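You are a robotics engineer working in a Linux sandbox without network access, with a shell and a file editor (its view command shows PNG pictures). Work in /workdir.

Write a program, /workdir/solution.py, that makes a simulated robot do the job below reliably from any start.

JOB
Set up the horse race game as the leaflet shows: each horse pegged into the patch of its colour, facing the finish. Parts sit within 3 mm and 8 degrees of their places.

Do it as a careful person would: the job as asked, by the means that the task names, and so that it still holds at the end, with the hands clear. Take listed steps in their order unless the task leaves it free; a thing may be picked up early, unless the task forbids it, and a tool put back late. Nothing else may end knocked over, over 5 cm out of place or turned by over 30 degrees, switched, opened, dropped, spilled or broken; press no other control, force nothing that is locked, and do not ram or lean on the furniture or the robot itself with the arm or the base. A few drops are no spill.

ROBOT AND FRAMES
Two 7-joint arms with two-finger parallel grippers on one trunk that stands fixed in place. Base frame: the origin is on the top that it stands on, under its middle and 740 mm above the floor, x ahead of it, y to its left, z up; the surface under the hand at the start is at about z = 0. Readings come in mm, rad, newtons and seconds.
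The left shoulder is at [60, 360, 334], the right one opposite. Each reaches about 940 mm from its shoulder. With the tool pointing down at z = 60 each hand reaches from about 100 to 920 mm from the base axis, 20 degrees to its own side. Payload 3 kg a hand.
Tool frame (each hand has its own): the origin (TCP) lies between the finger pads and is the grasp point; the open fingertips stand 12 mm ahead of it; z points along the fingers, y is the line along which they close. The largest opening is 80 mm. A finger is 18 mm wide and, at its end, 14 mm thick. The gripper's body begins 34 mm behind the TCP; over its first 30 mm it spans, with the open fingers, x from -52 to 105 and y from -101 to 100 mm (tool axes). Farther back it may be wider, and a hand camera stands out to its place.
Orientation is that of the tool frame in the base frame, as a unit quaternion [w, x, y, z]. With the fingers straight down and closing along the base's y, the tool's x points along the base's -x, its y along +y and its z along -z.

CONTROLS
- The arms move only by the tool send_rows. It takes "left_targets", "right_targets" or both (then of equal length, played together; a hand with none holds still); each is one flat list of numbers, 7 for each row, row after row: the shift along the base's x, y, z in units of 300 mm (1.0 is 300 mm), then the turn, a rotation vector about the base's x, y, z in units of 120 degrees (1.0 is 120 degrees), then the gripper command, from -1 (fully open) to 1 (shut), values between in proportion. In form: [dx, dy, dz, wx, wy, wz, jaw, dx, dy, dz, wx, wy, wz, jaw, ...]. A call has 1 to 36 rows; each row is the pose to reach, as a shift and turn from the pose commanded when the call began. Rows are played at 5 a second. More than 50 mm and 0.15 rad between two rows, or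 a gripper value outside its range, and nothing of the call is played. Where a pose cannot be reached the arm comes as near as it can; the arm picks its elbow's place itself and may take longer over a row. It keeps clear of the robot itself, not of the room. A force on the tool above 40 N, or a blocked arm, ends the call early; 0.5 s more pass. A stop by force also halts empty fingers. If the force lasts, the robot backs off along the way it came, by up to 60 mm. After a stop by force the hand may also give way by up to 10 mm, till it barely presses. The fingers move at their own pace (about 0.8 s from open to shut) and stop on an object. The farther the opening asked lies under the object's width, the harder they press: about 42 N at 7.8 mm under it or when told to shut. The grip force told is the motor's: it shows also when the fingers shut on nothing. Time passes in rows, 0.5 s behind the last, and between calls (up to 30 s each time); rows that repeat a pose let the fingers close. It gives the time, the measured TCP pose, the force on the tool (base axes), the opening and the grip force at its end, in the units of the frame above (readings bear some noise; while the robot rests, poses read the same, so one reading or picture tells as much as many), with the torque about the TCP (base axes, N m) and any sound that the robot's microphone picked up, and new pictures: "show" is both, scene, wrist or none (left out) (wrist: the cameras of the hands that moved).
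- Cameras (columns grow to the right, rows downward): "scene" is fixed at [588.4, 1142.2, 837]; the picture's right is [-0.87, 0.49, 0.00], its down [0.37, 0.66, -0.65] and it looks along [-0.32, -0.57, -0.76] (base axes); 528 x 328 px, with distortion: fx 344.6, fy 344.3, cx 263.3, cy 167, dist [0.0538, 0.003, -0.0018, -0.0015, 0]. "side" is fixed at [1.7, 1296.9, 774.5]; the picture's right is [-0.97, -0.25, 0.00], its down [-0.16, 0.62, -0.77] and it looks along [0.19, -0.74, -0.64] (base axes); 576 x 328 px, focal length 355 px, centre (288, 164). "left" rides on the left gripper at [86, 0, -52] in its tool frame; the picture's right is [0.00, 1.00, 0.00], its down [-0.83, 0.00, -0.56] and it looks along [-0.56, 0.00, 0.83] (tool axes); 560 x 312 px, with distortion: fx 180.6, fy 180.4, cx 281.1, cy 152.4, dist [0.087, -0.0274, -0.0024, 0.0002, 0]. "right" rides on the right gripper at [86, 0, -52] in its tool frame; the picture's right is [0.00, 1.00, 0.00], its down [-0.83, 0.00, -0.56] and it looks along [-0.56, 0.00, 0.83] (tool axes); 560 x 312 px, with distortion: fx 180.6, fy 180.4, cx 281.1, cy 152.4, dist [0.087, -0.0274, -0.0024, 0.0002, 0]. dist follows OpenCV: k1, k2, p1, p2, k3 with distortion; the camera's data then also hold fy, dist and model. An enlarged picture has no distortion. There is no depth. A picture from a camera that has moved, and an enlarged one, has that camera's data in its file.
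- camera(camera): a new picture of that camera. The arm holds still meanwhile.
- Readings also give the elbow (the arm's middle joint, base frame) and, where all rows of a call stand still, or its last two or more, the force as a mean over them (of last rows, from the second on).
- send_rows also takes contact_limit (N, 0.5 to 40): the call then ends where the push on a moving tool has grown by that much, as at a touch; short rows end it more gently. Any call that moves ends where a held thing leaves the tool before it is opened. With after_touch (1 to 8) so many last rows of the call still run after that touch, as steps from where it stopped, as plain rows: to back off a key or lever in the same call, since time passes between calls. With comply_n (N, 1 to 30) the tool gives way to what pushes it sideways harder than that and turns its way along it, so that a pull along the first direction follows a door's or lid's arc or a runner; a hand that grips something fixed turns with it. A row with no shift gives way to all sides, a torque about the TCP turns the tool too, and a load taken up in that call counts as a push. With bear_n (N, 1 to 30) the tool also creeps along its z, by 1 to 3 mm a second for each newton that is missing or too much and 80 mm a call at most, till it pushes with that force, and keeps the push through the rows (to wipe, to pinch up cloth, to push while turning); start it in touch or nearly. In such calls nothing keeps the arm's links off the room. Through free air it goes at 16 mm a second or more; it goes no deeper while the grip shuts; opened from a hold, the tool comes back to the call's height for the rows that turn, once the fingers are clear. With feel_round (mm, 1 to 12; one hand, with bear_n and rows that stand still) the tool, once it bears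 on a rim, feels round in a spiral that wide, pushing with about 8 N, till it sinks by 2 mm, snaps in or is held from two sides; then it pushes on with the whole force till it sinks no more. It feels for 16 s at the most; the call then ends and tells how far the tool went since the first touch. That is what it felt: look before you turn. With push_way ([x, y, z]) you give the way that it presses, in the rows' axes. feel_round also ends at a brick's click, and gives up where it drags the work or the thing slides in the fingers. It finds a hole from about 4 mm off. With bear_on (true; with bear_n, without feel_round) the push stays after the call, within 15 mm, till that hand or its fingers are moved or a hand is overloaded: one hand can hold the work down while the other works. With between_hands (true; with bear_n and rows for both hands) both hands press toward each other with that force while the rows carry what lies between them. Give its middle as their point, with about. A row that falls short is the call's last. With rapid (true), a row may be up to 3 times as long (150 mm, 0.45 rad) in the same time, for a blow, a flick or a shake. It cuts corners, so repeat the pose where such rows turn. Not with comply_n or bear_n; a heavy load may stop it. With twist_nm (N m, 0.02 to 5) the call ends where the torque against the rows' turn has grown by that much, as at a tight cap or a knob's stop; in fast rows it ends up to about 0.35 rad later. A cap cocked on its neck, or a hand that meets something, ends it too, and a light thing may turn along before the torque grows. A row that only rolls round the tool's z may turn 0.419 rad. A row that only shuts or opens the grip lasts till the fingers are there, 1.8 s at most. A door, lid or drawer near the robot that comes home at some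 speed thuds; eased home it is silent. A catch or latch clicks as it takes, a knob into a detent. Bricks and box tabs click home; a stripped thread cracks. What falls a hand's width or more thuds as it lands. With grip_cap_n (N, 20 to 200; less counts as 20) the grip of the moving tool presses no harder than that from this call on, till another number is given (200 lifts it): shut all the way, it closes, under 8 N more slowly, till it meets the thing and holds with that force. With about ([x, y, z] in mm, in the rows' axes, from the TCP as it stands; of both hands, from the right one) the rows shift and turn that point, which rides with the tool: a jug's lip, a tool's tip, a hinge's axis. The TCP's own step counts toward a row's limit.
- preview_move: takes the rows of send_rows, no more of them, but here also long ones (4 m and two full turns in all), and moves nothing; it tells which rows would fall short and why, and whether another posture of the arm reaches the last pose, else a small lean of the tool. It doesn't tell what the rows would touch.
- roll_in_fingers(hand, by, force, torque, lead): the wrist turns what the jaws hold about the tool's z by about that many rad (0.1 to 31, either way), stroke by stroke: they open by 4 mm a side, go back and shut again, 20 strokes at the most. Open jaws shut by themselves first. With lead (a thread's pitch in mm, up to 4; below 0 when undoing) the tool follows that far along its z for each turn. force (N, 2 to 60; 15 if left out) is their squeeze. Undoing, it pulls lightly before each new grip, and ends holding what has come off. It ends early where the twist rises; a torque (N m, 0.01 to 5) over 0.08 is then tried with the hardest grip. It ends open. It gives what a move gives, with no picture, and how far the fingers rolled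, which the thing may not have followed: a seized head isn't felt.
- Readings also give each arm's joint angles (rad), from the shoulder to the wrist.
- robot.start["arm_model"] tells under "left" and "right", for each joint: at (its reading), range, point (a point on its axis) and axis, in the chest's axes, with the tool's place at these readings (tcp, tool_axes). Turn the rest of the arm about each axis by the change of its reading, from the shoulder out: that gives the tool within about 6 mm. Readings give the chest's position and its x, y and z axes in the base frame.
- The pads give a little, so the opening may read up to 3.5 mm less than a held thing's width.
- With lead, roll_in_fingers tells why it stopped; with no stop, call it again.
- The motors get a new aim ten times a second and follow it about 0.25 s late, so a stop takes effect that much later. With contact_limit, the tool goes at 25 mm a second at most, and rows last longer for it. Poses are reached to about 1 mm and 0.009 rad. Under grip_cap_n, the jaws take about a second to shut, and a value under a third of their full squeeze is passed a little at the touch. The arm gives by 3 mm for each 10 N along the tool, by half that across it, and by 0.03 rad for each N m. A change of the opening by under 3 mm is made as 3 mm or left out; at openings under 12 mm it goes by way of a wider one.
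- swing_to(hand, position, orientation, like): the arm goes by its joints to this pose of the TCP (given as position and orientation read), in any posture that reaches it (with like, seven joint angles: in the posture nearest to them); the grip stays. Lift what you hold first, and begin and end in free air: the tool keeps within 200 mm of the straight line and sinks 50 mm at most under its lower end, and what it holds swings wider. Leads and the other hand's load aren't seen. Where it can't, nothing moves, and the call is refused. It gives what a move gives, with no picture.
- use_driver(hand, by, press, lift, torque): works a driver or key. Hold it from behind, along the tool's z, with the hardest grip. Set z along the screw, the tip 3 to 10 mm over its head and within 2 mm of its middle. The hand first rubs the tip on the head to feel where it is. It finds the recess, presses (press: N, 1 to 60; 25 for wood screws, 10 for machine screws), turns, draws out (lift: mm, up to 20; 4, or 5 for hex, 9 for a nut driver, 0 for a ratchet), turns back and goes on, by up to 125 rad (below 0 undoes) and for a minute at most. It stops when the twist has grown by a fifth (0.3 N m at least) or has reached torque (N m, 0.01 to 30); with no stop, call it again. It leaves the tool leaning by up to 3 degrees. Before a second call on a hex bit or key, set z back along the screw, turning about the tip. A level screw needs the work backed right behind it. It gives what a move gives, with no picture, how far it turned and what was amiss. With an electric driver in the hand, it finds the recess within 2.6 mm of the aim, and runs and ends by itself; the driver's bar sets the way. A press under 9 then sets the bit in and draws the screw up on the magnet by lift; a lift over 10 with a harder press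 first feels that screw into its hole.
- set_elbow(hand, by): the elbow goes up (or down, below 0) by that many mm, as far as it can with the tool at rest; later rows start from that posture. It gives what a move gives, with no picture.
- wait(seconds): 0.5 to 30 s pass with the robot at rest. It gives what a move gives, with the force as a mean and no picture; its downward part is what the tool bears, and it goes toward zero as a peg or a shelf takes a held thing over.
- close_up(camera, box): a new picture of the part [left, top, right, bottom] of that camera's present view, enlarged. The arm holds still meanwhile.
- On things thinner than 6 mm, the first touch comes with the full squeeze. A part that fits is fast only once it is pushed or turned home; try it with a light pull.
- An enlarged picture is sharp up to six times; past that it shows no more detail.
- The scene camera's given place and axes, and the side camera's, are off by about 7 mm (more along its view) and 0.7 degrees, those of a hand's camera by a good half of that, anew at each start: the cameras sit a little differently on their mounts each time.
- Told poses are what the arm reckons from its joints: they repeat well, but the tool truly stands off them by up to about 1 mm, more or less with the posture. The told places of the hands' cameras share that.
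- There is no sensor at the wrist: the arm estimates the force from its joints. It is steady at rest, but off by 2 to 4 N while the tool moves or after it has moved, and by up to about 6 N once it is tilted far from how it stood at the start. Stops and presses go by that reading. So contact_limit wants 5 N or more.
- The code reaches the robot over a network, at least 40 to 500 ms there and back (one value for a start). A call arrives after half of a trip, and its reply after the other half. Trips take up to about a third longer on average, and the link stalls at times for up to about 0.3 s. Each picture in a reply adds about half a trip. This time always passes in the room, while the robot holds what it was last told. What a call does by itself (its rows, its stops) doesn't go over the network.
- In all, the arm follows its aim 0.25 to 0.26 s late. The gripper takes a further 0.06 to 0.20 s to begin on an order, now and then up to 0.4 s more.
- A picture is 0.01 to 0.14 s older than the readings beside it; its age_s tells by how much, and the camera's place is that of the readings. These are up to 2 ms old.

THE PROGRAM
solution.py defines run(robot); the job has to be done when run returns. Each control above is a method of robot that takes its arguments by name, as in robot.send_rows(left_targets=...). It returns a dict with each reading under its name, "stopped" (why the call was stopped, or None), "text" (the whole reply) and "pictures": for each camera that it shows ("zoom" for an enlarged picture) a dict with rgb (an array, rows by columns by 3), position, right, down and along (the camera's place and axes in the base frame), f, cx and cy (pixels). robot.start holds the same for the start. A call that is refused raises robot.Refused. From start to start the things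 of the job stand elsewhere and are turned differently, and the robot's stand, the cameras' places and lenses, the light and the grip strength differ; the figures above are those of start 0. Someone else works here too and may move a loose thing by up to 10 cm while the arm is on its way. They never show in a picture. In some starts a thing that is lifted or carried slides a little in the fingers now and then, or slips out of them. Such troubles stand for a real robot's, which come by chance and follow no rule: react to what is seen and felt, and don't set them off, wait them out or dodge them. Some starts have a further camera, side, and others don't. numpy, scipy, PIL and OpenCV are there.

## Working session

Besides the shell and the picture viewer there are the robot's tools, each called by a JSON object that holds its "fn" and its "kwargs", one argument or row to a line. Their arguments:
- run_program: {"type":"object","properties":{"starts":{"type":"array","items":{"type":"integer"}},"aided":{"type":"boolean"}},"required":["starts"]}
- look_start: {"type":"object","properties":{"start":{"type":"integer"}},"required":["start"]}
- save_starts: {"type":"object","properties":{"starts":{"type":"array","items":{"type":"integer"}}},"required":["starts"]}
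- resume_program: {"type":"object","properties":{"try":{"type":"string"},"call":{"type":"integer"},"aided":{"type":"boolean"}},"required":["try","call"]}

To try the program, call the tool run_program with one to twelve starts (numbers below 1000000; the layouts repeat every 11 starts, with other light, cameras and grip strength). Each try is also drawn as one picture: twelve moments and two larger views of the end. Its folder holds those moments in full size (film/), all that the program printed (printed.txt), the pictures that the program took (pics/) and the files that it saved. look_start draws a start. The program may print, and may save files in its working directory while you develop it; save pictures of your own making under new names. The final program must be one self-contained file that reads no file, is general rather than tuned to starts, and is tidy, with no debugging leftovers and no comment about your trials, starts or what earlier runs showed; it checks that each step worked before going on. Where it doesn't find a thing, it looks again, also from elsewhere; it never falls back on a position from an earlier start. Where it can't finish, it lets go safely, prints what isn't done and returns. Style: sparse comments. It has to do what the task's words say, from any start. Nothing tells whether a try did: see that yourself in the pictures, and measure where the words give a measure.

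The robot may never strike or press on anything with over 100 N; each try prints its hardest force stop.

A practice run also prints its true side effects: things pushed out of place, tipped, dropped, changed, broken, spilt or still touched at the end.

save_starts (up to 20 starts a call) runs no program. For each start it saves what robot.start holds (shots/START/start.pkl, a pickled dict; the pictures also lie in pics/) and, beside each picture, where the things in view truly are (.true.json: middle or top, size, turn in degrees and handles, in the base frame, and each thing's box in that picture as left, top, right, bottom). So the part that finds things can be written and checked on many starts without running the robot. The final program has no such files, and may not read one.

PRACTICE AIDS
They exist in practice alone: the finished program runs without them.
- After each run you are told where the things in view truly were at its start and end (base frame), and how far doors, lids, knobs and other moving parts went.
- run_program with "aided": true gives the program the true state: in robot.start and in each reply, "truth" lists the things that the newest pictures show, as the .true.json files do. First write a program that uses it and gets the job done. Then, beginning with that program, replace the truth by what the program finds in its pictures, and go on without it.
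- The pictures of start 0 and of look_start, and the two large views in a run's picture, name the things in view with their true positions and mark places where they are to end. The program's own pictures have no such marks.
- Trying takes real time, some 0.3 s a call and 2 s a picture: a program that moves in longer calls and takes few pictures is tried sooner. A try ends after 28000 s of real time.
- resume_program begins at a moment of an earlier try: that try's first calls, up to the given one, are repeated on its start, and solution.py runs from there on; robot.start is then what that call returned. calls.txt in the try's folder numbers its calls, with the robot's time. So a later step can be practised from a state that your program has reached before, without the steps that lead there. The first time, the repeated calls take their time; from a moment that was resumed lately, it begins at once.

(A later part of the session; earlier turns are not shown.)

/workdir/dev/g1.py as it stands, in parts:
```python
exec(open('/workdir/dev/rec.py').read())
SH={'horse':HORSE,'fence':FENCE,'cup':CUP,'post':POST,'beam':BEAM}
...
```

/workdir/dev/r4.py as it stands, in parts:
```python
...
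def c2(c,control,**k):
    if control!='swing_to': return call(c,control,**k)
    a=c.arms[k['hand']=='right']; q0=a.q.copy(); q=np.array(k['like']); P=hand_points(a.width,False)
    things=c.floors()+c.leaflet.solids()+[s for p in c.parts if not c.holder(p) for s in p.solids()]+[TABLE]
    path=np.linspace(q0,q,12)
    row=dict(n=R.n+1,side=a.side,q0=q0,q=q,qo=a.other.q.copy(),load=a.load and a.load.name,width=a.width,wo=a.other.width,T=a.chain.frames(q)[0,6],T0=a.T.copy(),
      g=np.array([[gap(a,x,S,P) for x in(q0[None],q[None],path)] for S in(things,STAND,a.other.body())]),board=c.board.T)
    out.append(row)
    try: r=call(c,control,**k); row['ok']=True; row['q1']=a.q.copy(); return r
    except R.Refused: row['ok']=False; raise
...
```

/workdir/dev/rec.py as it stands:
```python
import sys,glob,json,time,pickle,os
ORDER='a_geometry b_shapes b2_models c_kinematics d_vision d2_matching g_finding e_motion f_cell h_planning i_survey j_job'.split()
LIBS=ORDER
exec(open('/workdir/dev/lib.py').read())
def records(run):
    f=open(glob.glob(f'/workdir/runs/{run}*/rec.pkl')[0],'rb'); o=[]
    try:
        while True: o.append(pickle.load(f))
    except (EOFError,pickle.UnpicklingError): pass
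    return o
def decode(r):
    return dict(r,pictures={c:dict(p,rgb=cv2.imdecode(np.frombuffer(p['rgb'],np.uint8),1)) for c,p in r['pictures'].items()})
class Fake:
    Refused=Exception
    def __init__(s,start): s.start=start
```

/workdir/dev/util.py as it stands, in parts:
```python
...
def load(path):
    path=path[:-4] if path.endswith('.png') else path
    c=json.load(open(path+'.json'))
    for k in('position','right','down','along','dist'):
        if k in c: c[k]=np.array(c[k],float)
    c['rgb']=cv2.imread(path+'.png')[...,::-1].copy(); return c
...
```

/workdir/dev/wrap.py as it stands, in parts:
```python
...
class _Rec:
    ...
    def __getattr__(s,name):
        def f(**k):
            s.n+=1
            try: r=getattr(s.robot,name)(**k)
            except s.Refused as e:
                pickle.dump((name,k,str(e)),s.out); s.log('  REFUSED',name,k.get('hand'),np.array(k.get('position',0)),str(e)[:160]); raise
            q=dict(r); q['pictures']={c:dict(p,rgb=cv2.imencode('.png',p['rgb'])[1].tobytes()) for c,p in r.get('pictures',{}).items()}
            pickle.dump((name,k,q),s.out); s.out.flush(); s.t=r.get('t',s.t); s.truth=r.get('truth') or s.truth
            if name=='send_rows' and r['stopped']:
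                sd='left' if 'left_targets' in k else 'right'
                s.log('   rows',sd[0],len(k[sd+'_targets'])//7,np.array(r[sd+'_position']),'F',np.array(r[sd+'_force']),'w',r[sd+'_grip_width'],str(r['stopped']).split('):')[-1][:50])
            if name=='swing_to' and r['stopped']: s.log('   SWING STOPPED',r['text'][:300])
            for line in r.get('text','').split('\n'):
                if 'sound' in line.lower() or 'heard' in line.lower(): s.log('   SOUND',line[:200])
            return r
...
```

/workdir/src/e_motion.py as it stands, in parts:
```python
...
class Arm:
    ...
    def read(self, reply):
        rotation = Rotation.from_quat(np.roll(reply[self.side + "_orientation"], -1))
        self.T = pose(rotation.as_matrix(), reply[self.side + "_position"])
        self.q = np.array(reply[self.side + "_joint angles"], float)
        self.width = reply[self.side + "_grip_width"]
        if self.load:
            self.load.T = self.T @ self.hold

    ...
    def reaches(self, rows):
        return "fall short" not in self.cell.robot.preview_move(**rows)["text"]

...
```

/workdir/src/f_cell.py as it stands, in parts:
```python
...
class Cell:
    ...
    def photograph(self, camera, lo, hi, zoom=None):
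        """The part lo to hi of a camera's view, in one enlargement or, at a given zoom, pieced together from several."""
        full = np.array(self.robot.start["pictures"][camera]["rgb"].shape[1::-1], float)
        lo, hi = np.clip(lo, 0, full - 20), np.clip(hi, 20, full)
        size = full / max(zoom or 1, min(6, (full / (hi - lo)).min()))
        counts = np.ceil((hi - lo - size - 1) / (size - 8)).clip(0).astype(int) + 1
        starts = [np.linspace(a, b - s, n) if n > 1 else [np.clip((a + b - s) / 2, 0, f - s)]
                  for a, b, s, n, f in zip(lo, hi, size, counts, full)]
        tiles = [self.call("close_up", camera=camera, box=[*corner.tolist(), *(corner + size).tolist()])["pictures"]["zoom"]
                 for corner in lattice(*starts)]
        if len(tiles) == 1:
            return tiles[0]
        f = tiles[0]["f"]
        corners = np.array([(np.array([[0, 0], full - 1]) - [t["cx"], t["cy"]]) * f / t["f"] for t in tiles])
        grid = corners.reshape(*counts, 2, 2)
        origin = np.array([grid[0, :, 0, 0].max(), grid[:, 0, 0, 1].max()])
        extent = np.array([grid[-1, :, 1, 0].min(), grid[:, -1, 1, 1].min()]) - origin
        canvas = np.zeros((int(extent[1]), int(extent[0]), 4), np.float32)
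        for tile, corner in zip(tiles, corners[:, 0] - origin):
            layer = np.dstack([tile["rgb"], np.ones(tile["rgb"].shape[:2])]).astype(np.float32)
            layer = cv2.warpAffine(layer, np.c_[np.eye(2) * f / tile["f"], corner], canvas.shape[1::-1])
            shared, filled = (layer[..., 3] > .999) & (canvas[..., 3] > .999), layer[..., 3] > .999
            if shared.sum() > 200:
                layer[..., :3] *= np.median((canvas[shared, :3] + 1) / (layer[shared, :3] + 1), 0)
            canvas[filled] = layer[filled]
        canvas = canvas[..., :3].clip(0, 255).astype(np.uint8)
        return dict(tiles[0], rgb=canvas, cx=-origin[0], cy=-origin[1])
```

```bash
cd /workdir && cat > dev/r6.py <<'EOF'
exec(open('/workdir/dev/rec.py').read())
np.set_printoptions(precision=1,suppress=True,linewidth=250)
def recs(run,stop):
    f=open(glob.glob(f'/workdir/runs/{run}*/rec.pkl')[0],'rb'); o=[]
    try:
        while len(o)<=stop: o.append(pickle.load(f))
    except EOFError: pass
    return o
if len(sys.argv)>3:
  a,b=int(sys.argv[2]),int(sys.argv[3]); R=recs(sys.argv[1],b)
  for n in range(a,b+1):
    name,k,r=R[n]; sd=k.get('hand') or ('left' if 'left_targets' in k else 'right')
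    if name=='close_up': continue
    if name=='swing_to': s=f"swing {sd[0]} {np.array(k['position']).round()} {np.array(k['like'])} "+('REF' if isinstance(r,str) else f"-> {np.array(r[sd+'_joint angles'])} {r['stopped'] or ''}")
    elif name=='preview_move': s=f"prev {len(k[sd+'_targets'])//7} "+r['text'].replace('\n',' ').replace('left hand would fall short: ','').replace('right hand would fall short: ','')[:int(sys.argv[4]) if len(sys.argv)>4 else 260]
    else: s=f"rows {sd[0]} {len(k[sd+'_targets'])//7} -> {np.array(r[sd+'_position']).round()} {np.array(r[sd+'_joint angles'])} {r['stopped'] or ''}"
    print(n,s.replace('. ',' ').replace('  ',' '))
EOF
python3 dev/r6.py 017_start8 295 362 330; python3 - <<'EOF'
import pickle
s=pickle.load(open('/workdir/shots/8/start.pkl','rb')); print(s['arm_model']['left']['range'],s['arm_model']['right']['range'])
EOF
```

```text
296 swing l [ 291 -378 104.] [ 1.3 1 -0  1.1 0  1 -0.3] REF
297 swing l [ 266 -260 146.] [1.2 0.5 0 1.8 0 0.8 0.4] -> [1.2 0.5 0 1.8 0 0.8 0.4] 
298 swing l [ 291 -378 104.] [ 1.3 1 -0  1.1 0  1 -0.3] REF
299 swing l [ 283 -329 129.] [1.3 0.8 0 1.4 0 0.9 0 ] REF
300 prev 26 every row is in reach
301 rows l 26 -> [ 282 -328 128.] [ 0.7 0.9 0.7 1.4 -0.7 1.1 0.4] 
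302 swing l [ 291 -378 104.] [ 1.3 1 -0  1.1 0  1 -0.3] REF
303 swing l [ 292 -339  85.] [ 1  1  0.4 1.3 -0.3 1  0 ] REF
304 prev 36 every row is in reach
305 rows l 36 -> [ 292 -339  86.] [ 0.8 1.1 0.8 1.2 -0.8 1.2 0.2] 
306 swing l [ 291 -378 104.] [ 1.3 1 -0  1.1 0  1 -0.3] REF
307 swing l [ 286 -343  60.] [ 1  1.1 0.4 1.2 -0.4 1.1 -0.1] REF
308 prev 34 every row is in reach
309 rows l 34 -> [ 286 -343  60.] [ 0.8 1.2 0.8 1.1 -0.8 1.2 0.1] 
310 swing l [ 291 -378 104.] [ 1.3 1 -0  1.1 0  1 -0.3] REF
311 swing l [ 277 -347  51.] [ 1  1.1 0.4 1.1 -0.4 1.1 -0.1] REF
312 prev 32 every row is in reach
313 rows l 32 -> [ 279 -348  56.] [ 0.8 1.3 0.9 1.1 -0.9 1.3 0 ] 
314 swing l [ 291 -378 104.] [ 1.3 1 -0  1.1 0  1 -0.3] REF
315 swing l [ 259 -346  36.] [ 1  1.2 0.5 1.1 -0.5 1.2 -0.1] REF
316 swing l [ 260 -344  36.] [ 0.9 1.2 0.7 1.1 -0.7 1.2 -0 ] REF
317 prev 20 row 19, 20 (row 19: the arm would meet the robot's body; short by 3.0 mm and 0.0 rad; no clear posture reaches the last pose from here; it does with the tool turned by [-0.175, 0.192, 0.035] rad about the base axes)
318 swing l [ 259 -346 146.] [ 0.9 1  0.6 1.1 -0.5 1.3 -0.1] REF
319 prev 35 row 5, 6, 7, 8, 9, 10, 11, 12, 13, 14, 15, 16, 17, 18, 19, 20, 21, 22, 23, 24, 25, 26, 27, 28, 29, 30, 31, 32, 33, 34, 35 (row 5: the arm would meet the other arm; short by 4.0 mm and 0.0 rad; no clear posture reaches the last pose from here; it does with the tool turned by [-0.262, 0.017, 0.017] rad about the base axes)
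320 swing l [ 270 -356 104.] [ 1  1.1 0.5 1.1 -0.5 1.2 -0.1] REF
321 prev 35 row 10, 11, 12, 13, 14, 15, 16, 17, 18, 19, 20, 21, 22, 23, 24, 25, 26, 27, 28, 29, 30, 31, 32, 33, 34, 35 (row 10: the arm would meet the other arm; short by 3.0 mm and 0.0 rad; no clear posture reaches the last pose from here; it does with the tool turned by [-0.262, 0.017, 0.017] rad about the base axes)
322 swing l [ 291 -378 149.] [ 1.1 1  0.3 1.1 -0.3 1.1 -0.2] REF
323 swing l [ 274 -357  82.] [ 0.9 1.1 0.6 1.1 -0.6 1.2 -0.1] REF
324 prev 28 row 13, 14, 15, 16, 17, 18, 19, 20, 21, 22, 23, 24, 25, 26, 27, 28 (row 13: the arm would meet the other arm; short by 4.0 mm and 0.0 rad; no clear posture reaches the last pose from here; it does with the tool turned by [-0.262, 0.017, 0.0] rad about the base axes)
325 swing l [ 279 -347 100.] [ 0.8 1.2 0.9 1.1 -0.9 1.4 0 ] REF
326 prev 6 row 3, 4, 5, 6 (row 3: the arm would meet the other arm; short by 8.0 mm and 0.0 rad; no clear posture reaches the last pose from here; it does with the tool turned by [-0.262, 0.0, 0.017] rad about the base axes)
327 swing l [ 291 -378 104.] [ 0.8 1.2 0.9 1 -0.9 1.2 -0 ] REF
328 prev 6 row 3, 4, 5, 6 (row 3: the arm would meet the other arm; short by 10.0 mm and 0.017 rad; no clear posture reaches the last pose from here; it does with the tool turned by [-0.262, 0.017, 0.0] rad about the base axes)
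329 swing l [ 285 -363 189.] [ 0.7 1.2 1.1 1 -0.9 1.4 0 ] REF
330 prev 13 row 1, 2, 3, 4, 5, 6, 7, 8, 9, 10, 11, 12, 13 (row 1: the arm would meet the other arm; short by 10.0 mm and 0.0 rad; no clear posture reaches the last pose from here; it does with the tool turned by [-0.175, 0.192, 0.017] rad about the base axes)
331 swing l [532 -45 259.] [ 0.4 0.4 0.5 1.7 -0.5 1.3 0 ] -> [ 0.4 0.4 0.5 1.7 -0.5 1.3 0 ] 
332 swing l [475 360 402.] [-0 -0.5 0  2.4 0  1.2 0 ] -> [ 0 -0.5 0  2.4 -0  1.2 0 ] 
333 swing l [538 -57 282.] [ 0.4 0.4 0.5 1.7 -0.5 1.2 0 ] -> [ 0.4 0.4 0.4 1.7 -0.5 1.2 0 ] 
334 swing l [ 291 -378 104.] [ 0.8 1.2 0.9 1 -0.9 1.2 -0 ] REF
335 swing l [ 426 -258 197.] [ 0.6 0.8 0.7 1.4 -0.7 1.2 0 ] -> [ 0.6 0.8 0.7 1.4 -0.7 1.2 -0 ] 
336 swing l [ 291 -378 104.] [ 0.8 1.2 0.9 1 -0.9 1.2 -0 ] REF
337 prev 35 row 29, 30, 31, 32, 33, 34, 35 (row 29: the arm would meet the other arm; short by 5.0 mm and 0.0 rad; no clear posture reaches the last pose from here; it does with the tool turned by [-0.262, 0.0, 0.0] rad about the base axes)
338 swing l [ 291 -378 104.] [ 1.5 1 -0.3 1.1 0.3 1.1 -0.5] REF
339 swing l [ 362 -302 109.] [ 1  0.9 0.2 1.2 -0.2 1.1 -0.2] -> [ 1  0.9 0.2 1.2 -0.2 1.1 -0.2] 
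340 swing l [ 291 -378 104.] [ 1.5 1 -0.3 1.1 0.3 1.1 -0.5] REF
341 swing l [ 331 -334  95.] [ 1.2 1 -0.1 1.2 0.1 1.1 -0.3] REF
342 prev 24 every row is in reach
343 rows l 24 -> [ 331 -334  95.] [ 1  1  0.3 1.1 -0.3 1.1 -0.2] 
344 swing l [ 291 -378 104.] [ 1.5 1 -0.3 1.1 0.3 1.1 -0.5] REF
345 swing l [ 311 -347  80.] [ 1.2 1  0  1.1 -0  1.1 -0.3] REF
346 prev 25 every row is in reach
347 rows l 25 -> [ 310 -348  80.] [ 0.8 1.2 0.7 1.1 -0.7 1.2 -0.1] 
348 swing l [ 291 -378 104.] [ 1.5 1 -0.3 1.1 0.3 1.1 -0.5] REF
349 swing l [ 284 -341  42.] [ 1.1 1.1 0.2 1.1 -0.2 1.1 -0.3] REF
350 swing l [ 289 -341  49.] [ 1  1.1 0.5 1.1 -0.4 1.2 -0.2] REF
351 prev 20 every row is in reach
352 rows l 20 -> [ 292 -342  56.] [ 0.9 1.2 0.7 1.1 -0.7 1.2 -0.1] 
353 swing l [ 284 -341  42.] [ 1.1 1.1 0.2 1.1 -0.2 1.1 -0.3] REF
354 swing l [ 281 -337  37.] [ 1  1.1 0.4 1.1 -0.4 1.2 -0.2] REF
355 prev 20 every row is in reach
356 rows l 20 -> [ 287 -340  51.] [ 0.9 1.2 0.7 1.1 -0.7 1.2 -0.1] 
357 swing l [ 284 -341  42.] [ 1.1 1.1 0.2 1.1 -0.2 1.1 -0.3] REF
358 swing l [ 278 -336  35.] [ 1  1.1 0.4 1.1 -0.4 1.2 -0.2] REF
359 prev 20 every row is in reach
360 rows l 20 -> [ 286 -340  50.] [ 0.9 1.2 0.7 1.1 -0.7 1.2 -0.1] stopped in row 3 (left hand): the force on the tool passed its limit at 44 N (the readings are from after the stop); the commanded pose is now the measured one
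361 swing l [ 287 -340 161.] [ 0.9 1  0.6 1.1 -0.5 1.4 -0.1] REF
362 prev 16 row 5, 6, 7, 8, 9, 10, 11, 12, 13, 14, 15, 16 (row 5: the arm would meet the other arm; short by 7.0 mm and 0.0 rad; no clear posture reaches the last pose from here; it does with the tool turned by [-0.262, 0.0, 0.017] rad about the base axes)
[[-2.86234, 2.86234], [-1.72788, 1.72788], [-2.86234, 2.86234], [0.10472, 3.03687], [-2.86234, 2.86234], [-0.57596, 3.12414], [-3.64774, 2.07694]] [[-2.86234, 2.86234], [-1.72788, 1.72788], [-2.86234, 2.86234], [0.10472, 3.03687], [-2.86234, 2.86234], [-0.57596, 3.12414], [-3.64774, 2.07694]]
```

```bash
cd /workdir; ls; wc -l src/*; cat dev/mk.sh; cat dev/wrap.py
```

```text
dev
pics
runs
shots
solution.py
src
src_bak1
src_bak2
start0
  137 src/a_geometry.py
  119 src/b2_models.py
  157 src/b_shapes.py
  108 src/c_kinematics.py
  114 src/d2_matching.py
  126 src/d_vision.py
  270 src/e_motion.py
  120 src/f_cell.py
   76 src/g_finding.py
  177 src/h_planning.py
  218 src/i_survey.py
  255 src/j_job.py
 1877 total
#!/bin/sh
cd /workdir; cat src/a_geometry.py src/b_shapes.py src/b2_models.py src/c_kinematics.py src/d_vision.py src/d2_matching.py src/g_finding.py src/e_motion.py src/f_cell.py src/h_planning.py src/i_survey.py src/j_job.py "$@" > solution.py


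# DEV
import pickle,time,sys,io,traceback
np.set_printoptions(precision=1,suppress=True,linewidth=220)
def _show(way):
    if not way[1]: return 'NO WAY'
    o=f'{way[0]:.1f}'
    for st in way[1]:
        if isinstance(st,Station):
            if st.T is None: continue
            o+=f' [{st.arm.side[0]} c{st.cost:.1f} tilt{angle(st.T[:3,2],-Z_AXIS):.0f} roll{np.degrees(np.arcsin(st.T[2,1])):.0f} at{inv(st.hold.T)[:3,3].round()} w{st.hold.width:.0f}+{st.opening-st.hold.width:.0f}]'
        else: o+=f' <meet {st.giver.chain.frames(st.giving)[0,6,:3,3].round()} w{st.hold.width:.0f}>'
    return o
_K=np.array([1,1,1,57.3,57.3,57.3])
class _Rec:
    def __init__(s,robot,log):
        s.robot,s.start,s.Refused,s.log,s.n,s.t=robot,robot.start,robot.Refused,log,0,0
        s.out=open('rec.pkl','wb'); pickle.dump(robot.start,s.out); s.truth=[]
    def __getattr__(s,name):
        def f(**k):
            s.n+=1
            try: r=getattr(s.robot,name)(**k)
            except s.Refused as e:
                pickle.dump((name,k,str(e)),s.out); s.log('  REFUSED',name,k.get('hand'),np.array(k.get('position',0)),str(e)[:160]); raise
            q=dict(r); q['pictures']={c:dict(p,rgb=cv2.imencode('.png',p['rgb'])[1].tobytes()) for c,p in r.get('pictures',{}).items()}
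            pickle.dump((name,k,q),s.out); s.out.flush(); s.t=r.get('t',s.t); s.truth=r.get('truth') or s.truth
            if name=='send_rows' and r['stopped']:
                sd='left' if 'left_targets' in k else 'right'
                s.log('   rows',sd[0],len(k[sd+'_targets'])//7,np.array(r[sd+'_position']),'F',np.array(r[sd+'_force']),'w',r[sd+'_grip_width'],str(r['stopped']).split('):')[-1][:50])
            if name=='swing_to' and r['stopped']: s.log('   SWING STOPPED',r['text'][:300])
            for line in r.get('text','').split('\n'):
                if 'sound' in line.lower() or 'heard' in line.lower(): s.log('   SOUND',line[:200])
            return r
        return f
_run=run
def run(robot):
    G=globals(); file=open('log.txt','w'); t0=time.process_time()
    def log(*a): print(f'{R.n:4d} {R.t:6.1f} {time.process_time()-t0:4.0f}',*a,file=file,flush=True)
    R=_Rec(robot,log); depth=[]; sup=[]; held=[]
    def tr(name,centre):
        ts=[t for t in R.truth if name in t['name']]
        if not ts: return ''
        t=min(ts,key=lambda t:np.linalg.norm(centre-t['centre'])); return f"| true {np.array(t['centre'])-centre} yaw {t['yaw']} tilt {t.get('tilt')}"
    def hook(name,before=None,after=None):
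        f=G[name]
        def g(*a,**k):
            if before: before(*a,**k)
            depth.append(name)
            try: r=f(*a,**k)
            except Halt as e:
                if len(depth)<3: log('HALT in',name,e)
                raise
            finally: depth.pop()
            if after: after(r,*a,**k)
            return r
        G[name]=g
    names={HORSE:'horse',FENCE:'fence',CUP:'cup',POST:'post',BEAM:'beam',BOARD:'board'}
    def refined(r,shape,T,views,*a,**k):
        sup.append(r[1])
        if depth and depth[-1] in('inspect','aim','hand_over','review'):
            v=views[0]; ax=v.tool if depth[-1]=='gauge' else EYE; C=apply(r[0],shape.centre)
            d=np.r_[(C-apply(T,shape.centre))@ax[:3,:3],untwist(r[0]@inv(T))[3:]@ax[:3,:3]*57.3]
            log('    fit',depth[-1],names[shape],f'{r[1]:.2f}',d,f'yaw {heading(r[0][:3,0]):.1f} tilt {angle(r[0][:3,2],Z_AXIS):.1f}',tr(names[shape],C))
    hook('refine',None,refined)
    hook('glimpse_board',None,lambda r,c:log('glimpse',round(r.score,2),r.T is not None and (r.T[:2,3],round(heading(r.T[:3,0])))))
    hook('find_board',None,lambda r,c:log('board',len(r),c.board.T[:3,3],round(heading(c.board.T[:3,0]),1)))
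    hook('align_camera',None,lambda r,a,*_:log('align',a.side,r,untwist(a.mount)*_K,a.cell.board.T[:3,3],round(heading(a.cell.board.T[:3,0]),1)))
    hook('tour',None,lambda r,*a,**k:log('tour',[v.eye for v in r]))
    hook('search',None,lambda r,th,*a,**k:log('   search',th.name,[(round(float(f.score),2),*apply(f.T,th.shape.centre).round().astype(int).tolist()) for f in r[:5]]))
    hook('is_doubtful',None,lambda r,th,*a:r and log('   doubtful',th.name))
    hook('take_stock',None,lambda r,c,v:log('stock; missing',[p.name for p in c.parts+c.blocks if not p.known],c.leaflet.T is not None))
    hook('hunt',lambda c,p,*a:log('HUNT',p.name))
    hook('plan',None,lambda r,c,p,g:log(' plan',p.name,p.centre,_show(r)))
    hook('fill',lambda c,n,s:log('=== ',n,s[:3,3]))
    for n in('pick','hand_over','place'): hook(n,(lambda n:lambda *a:log(' ',n))(n))
    for n in('inspect','aim'): hook(n)
    hook('close_on',None,lambda r,a,h:log('   closed',r,a.width,h.width))
    hook('insert',None,lambda r,a,t:log('   INSERT',r,round(height_over(a,t),1),(a.T-t)[:3,3]))
    def gauged(r,a,v):
        d=a.hold@inv(a.grasp); C=a.load.centre
        log('    gauge',' '.join(f'{s:.2f}' for s in sup[:8]),f'n{len(sup)} {max(sup):.2f}','SLID' if a.grasp is not held[0] else '',(a.hold-held[0])[:3,3],(untwist(a.hold@inv(held[0]))*_K)[3:],f'tilt {angle(a.load.T[:3,2],Z_AXIS):.1f}',tr(names[a.load.shape],C))
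    def gauging(a,v): sup.clear(); held[:]=[a.grasp]
    hook('gauge',gauging,gauged)
    hook('check_seat',lambda *a:sup.clear(),lambda r,c,p,seat,v:log('    seat',p.name,r,p.T is seat,' '.join(f'{s:.2f}' for s in sup),tr(names[p.shape],apply(seat,p.shape.centre))))
    hook('review',lambda c:log('REVIEW')); hook('set_aside',lambda *a:log('SET ASIDE'))
    _run(R); log('end')
```

```bash
cd /workdir; cat src/a_geometry.py src/c_kinematics.py
```

```text
"""Sets up the horse race game: horses, fences, cup, posts and beam, in the leaflet's order."""
import functools
import heapq
import itertools
from collections import namedtuple

import cv2
import numpy as np
from scipy.optimize import least_squares
from scipy.spatial.transform import Rotation

# ---------------------------------------------------------------- geometry (mm, 4x4 poses)

EYE = np.eye(4)


def unit(v):
    v = np.asarray(v, float)
    return v / np.maximum(np.linalg.norm(v, axis=-1, keepdims=True), 1e-9)


def pose(R=np.eye(3), p=(0, 0, 0)):
    T = np.eye(4)
    T[:3, :3], T[:3, 3] = R, p
    return T


def shift(x=0.0, y=0.0, z=0.0):
    return pose(p=(x, y, z))


def turn(axis, degrees):
    return pose(Rotation.from_euler(axis, degrees, degrees=True).as_matrix())


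def twist(v):
    return pose(Rotation.from_rotvec(v[3:]).as_matrix(), v[:3])


def untwist(T):
    return np.r_[T[:3, 3], Rotation.from_matrix(T[:3, :3]).as_rotvec()]


def inv(T):
    return np.linalg.inv(T)


def apply(T, X):
    return X @ np.swapaxes(T[..., :3, :3], -1, -2) + (T[..., None, :3, 3] if T.ndim > 2 else T[:3, 3])


def frame(y, z, p):
    return pose(np.column_stack([np.cross(y, z), y, z]), p)


def heading(v):
    return np.degrees(np.arctan2(v[1], v[0]))


def angle(a, b):
    return np.degrees(np.arccos(np.clip(unit(a) @ unit(b), -1, 1)))


def lattice(*axes):
    return np.stack(np.meshgrid(*axes, indexing="ij"), -1).reshape(-1, len(axes)).astype(float)


def span(lo, hi, step):
    return np.linspace(lo, hi, max(2, int(np.ceil((hi - lo) / step)) + 1))


def dot(a, b):
    return (a * b).sum(-1)


class Box:
    def __init__(self, lo, hi, T=EYE):
        lo, hi = np.array(lo, float), np.array(hi, float)
        self.T, self.half = T @ shift(*(lo + hi) / 2), (hi - lo) / 2
        self.centre, self.extent = self.T[:3, 3], np.abs(self.T[:3, :3]) @ self.half

    def at(self, T):
        return Box(-self.half, self.half, T @ self.T)

    def local(self, X):
        return (X - self.centre) @ self.T[:3, :3]

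    def distance(self, X):
        d = np.abs(self.local(X)) - self.half
        return np.linalg.norm(np.maximum(d, 0), axis=-1) + np.minimum(d.max(-1), 0)

    def hides(self, X, eye):
        start = self.local(eye)
        ray = self.local(X) - start + 1e-9
        a, b = (-self.half - start) / ray, (self.half - start) / ray
        enter, leave = np.minimum(a, b).max(-1), np.maximum(a, b).min(-1)
        return (enter < leave) & (enter < 0.995) & (enter > 0)

    def skin(self, step):
        X = lattice(*(span(-h, h, step) for h in self.half))
        return apply(self.T, X[(np.abs(X) > self.half - 1e-6).any(1)])


class Ball:
    def __init__(self, centre, radius):
        self.centre, self.extent = np.array(centre, float), radius

    def distance(self, X):
        return np.linalg.norm(X - self.centre, axis=-1) - self.extent

    def hides(self, X, eye):
        ray = X - eye
        nearest = np.clip(ray @ (self.centre - eye) / dot(ray, ray), 0, 1)
        return self.distance(eye + ray * nearest[..., None]) < 0


def clearance(solids, X, cap=25.0):
    """Distance of points from the nearest solid, up to cap."""
    flat = X.reshape(-1, 3)
    gap = np.full(len(flat), float(cap))
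    lo, hi = flat.min(0, initial=np.inf) - cap, flat.max(0, initial=-np.inf) + cap
    for solid in solids:
        if (solid.centre - solid.extent < hi).all() and (solid.centre + solid.extent > lo).all():
            near = (np.abs(flat - solid.centre) < solid.extent + cap).all(1)
            gap[near] = np.minimum(gap[near], solid.distance(flat[near]))
    return gap.reshape(X.shape[:-1])


def hidden(solids, X, eye):
    out = np.zeros(X.shape[:-1], bool)
    for solid in solids:
        ray = solid.centre - eye
        radius = np.linalg.norm(solid.extent)
        near = Ball(solid.centre, radius).hides(X, eye) if ray @ ray > radius ** 2 else ~out
        if near.any():
            out[near] |= solid.hides(X[near], eye)
    return out

# ---------------------------------------------------------------- arm and hand shapes

LINKS = [(0, 0, 0), (0, 0, -90), (0, 316, 90), (82.5, 0, 90), (-82.5, 384, -90), (0, 0, 90), (88, 207, 90)]
JOINT_SIGNS = {"left": [-1, 1, -1, -1, -1, -1, -1], "right": [1, 1, 1, -1, 1, -1, 1]}
JOINT_ZEROS = np.array([0, 0, 0, 0, 0, np.pi, np.pi])
SWIVELS = np.radians([0, 180] + [s * a for a in (3, 7, 12, 19, 28, 40, 55, 70, 88, 108, 130, 155) for s in (1, -1)])
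# Balls round the links: frame, centre, radius.
BALLS = np.array([
    (0, 0, 0, -105, 66), (1, 0, 0, 0, 62), (1, 0, 0, 72, 62), (1, 0, 0, -72, 62),
    (2, 0, 0, -215, 66), (2, 0, 0, -145, 58), (2, 15, 0, -75, 62),
    (3, 0, 0, 55, 60), (3, 0, 0, -55, 60), (4, 0, 0, -290, 62), (4, 0, 0, -215, 58),
    (4, 0, 45, -150, 45), (4, 0, 85, -85, 38), (4, 0, 78, 0, 56), (5, 0, 0, 0, 55),
    (6, 0, 0, -250, 50), (6, 0, 0, -200, 48), (6, 0, 0, -150, 48)], float)
UPPER_ARM, ELBOW, WRIST = 4, 7, 13
PALM = [Box((-20, -102, -110), (21, 102, -40)), Box((-17, -96, -42), (17, 96, -34)),
        Box((-53, -17, -85), (-20, 17, -45)), Box((-14, -13, -28), (14, 13, 1), shift(86, 0, -52) @ turn("y", -34)),
        Box((20, -6, -98), (80, 6, -68)), Box((-36, -50, -152), (36, 92, -110))]
DOWNWARD = turn("y", 180)
CAMERA = frame(unit([-0.8268, 0, -0.5624]), unit([-0.5624, 0, 0.8268]), (86, 0, -52))
TABLE = Box((-1200, -2000, -100), (1200, 2000, 0))
STAND = ([Ball((0, 0, z), 51) for z in (10, 40, 70)] + [Box((-125, -30, 80), (75, 30, 117))]
         + [Box((-22, -22, 0), (22, 22, 900), shift(-10, 0, 115) @ turn("y", -13))]
         + [Ball((60, y, z), r) for y in (-360, 360) for z, r in ((0, 78), (40, 75), (80, 70), (125, 64), (170, 60))]
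         + [Box((-94, y - w, 0), (60, y + w, z)) for y in (-360, 360) for w, z in ((95, 25), (70, 110))])


def fingers(width):
    w = width / 2
    halves = [((-9, w, -6), (9, w + 15, 12)), ((-10, w + 9, -15), (10, w + 21, -6)),
              ((-11, w + 10, -34), (11, w + 27, -15))]
    return [Box(lo, hi, turn("z", a)) for lo, hi in halves for a in (0, 180)]


PALM_POINTS = np.vstack([b.skin(s) for b, s in zip(PALM, (13, 9, 16, 14, 20, 30))])
PALM_CORNERS = np.vstack([b.skin(36) for b in PALM])


def hand_points(width, fine=True):
    if fine:
        return np.vstack([PALM_POINTS] + [b.skin(6.5) for b in fingers(width)])
    return np.vstack([PALM_CORNERS] + [b.skin(20) for b in fingers(width)])


class Chain:
    """Forward and inverse kinematics of one arm, in the joint angles that the robot tells."""

    def __init__(self, start, side):
        model = start["arm_model"][side]
        self.shoulder = np.array(start["chest position"]) + model["point"][0]
        self.low, self.high = np.array(model["range"]).T
        self.signs = np.array(JOINT_SIGNS[side])

    def frames(self, q):
        q = np.atleast_2d(q) * self.signs + JOINT_ZEROS
        T, out = shift(*self.shoulder), []
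        for (a, d, alpha), t in zip(LINKS, q.T):
            Z = np.tile(shift(z=d), (len(t), 1, 1))
            Z[:, 0, 0], Z[:, 0, 1], Z[:, 1, 0], Z[:, 1, 1] = np.cos(t), -np.sin(t), np.sin(t), np.cos(t)
            ca, sa = np.cos(np.radians(alpha)), np.sin(np.radians(alpha))
            T = T @ np.array([[1, 0, 0, a], [0, ca, -sa, 0], [0, sa, ca, 0], [0, 0, 0, 1]]) @ Z
            out.append(T)
        return np.stack(out, 1)

    def balls(self, frames):
        F = frames[:, BALLS[:, 0].astype(int)]
        return (F[..., :3, :3] @ BALLS[:, 1:4, None])[..., 0] + F[..., :3, 3]

    def postures(self, T):
        """All sampled postures for tool poses T (n, 4, 4): (n, k, 7), nan where there is none."""
        x7, y7, z7, p = (T[:, None, :3, i] for i in range(4))
        out = (p - 207 * z7 - self.shoulder) * [1, 1, 0]
        out = unit(out) + [0, 0, -1] * dot(unit(out), z7)[..., None]
        q7 = np.arctan2(-dot(out, y7), dot(out, x7)) + np.tile(SWIVELS, 4)
        bend, flip = (np.repeat(s, len(SWIVELS)) for s in ([1, -1, 1, -1], [1, 1, -1, -1]))
        cos, sin = (lambda a: np.cos(a)[..., None]), (lambda a: np.sin(a)[..., None])
        x6, y6 = x7 * cos(q7) - y7 * sin(q7), -z7
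        D = self.shoulder - (p - 207 * z7 - 88 * x6)
        upper, lower, lean = np.hypot(82.5, 316), np.hypot(82.5, 384), np.arctan2(384, -82.5)
        with np.errstate(invalid="ignore"):
            inner = np.arccos((upper ** 2 + lower ** 2 - dot(D, D)) / (2 * upper * lower))
            q4 = inner - lean - np.arctan2(316, -82.5)
            across, along = upper * np.cos(lean - inner) + 82.5, upper * np.sin(lean - inner) - 384
            dx, dy = dot(D, x6), dot(D, y6)
            q6 = np.arctan2(dx, dy) + bend * np.arccos(along / np.hypot(dx, dy))
            z5, x5 = x6 * sin(q6) + y6 * cos(q6), x6 * cos(q6) - y6 * sin(q6)
            x4 = (D - along[..., None] * z5) / across[..., None]
            q5 = np.arctan2(-dot(x5, np.cross(x4, z5)), dot(x5, x4))
            x3, z3 = x4 * cos(q4) - z5 * sin(q4), x4 * sin(q4) + z5 * cos(q4)
            q2, q1 = flip * np.arccos(z3[..., 2]), np.arctan2(flip * z3[..., 1], flip * z3[..., 0])
            c1, s1 = np.cos(q1), np.sin(q1)
            q3 = np.arctan2(x3[..., 1] * c1 - x3[..., 0] * s1,
                            (x3[..., 0] * c1 + x3[..., 1] * s1) * np.cos(q2) - x3[..., 2] * np.sin(q2))
            q = (np.stack([q1, q2, q3, q4, q5, q6, q7], -1) - JOINT_ZEROS) * self.signs
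            q = (q - self.low) % (2 * np.pi) + self.low
            q[~(self.slack(q) > 0.03).all(-1)] = np.nan
        return q

    def slack(self, q):
        return np.minimum(q - self.low, self.high - q)

    def strain(self, q):
        """How awkward postures are; infinite for none."""
        near_end = np.maximum(0, 1 - self.slack(q) / [.4, .3, .4, .2, .4, .3, .35]) ** 2
        stretched = np.maximum(0, 1.05 - q[..., 3]) ** 2 * 12
        cost = 2 * near_end.sum(-1) + stretched + q ** 2 @ [.05, .1, .5, 0, .3, 0, 0]
        return np.where(np.isnan(cost), np.inf, cost)
```

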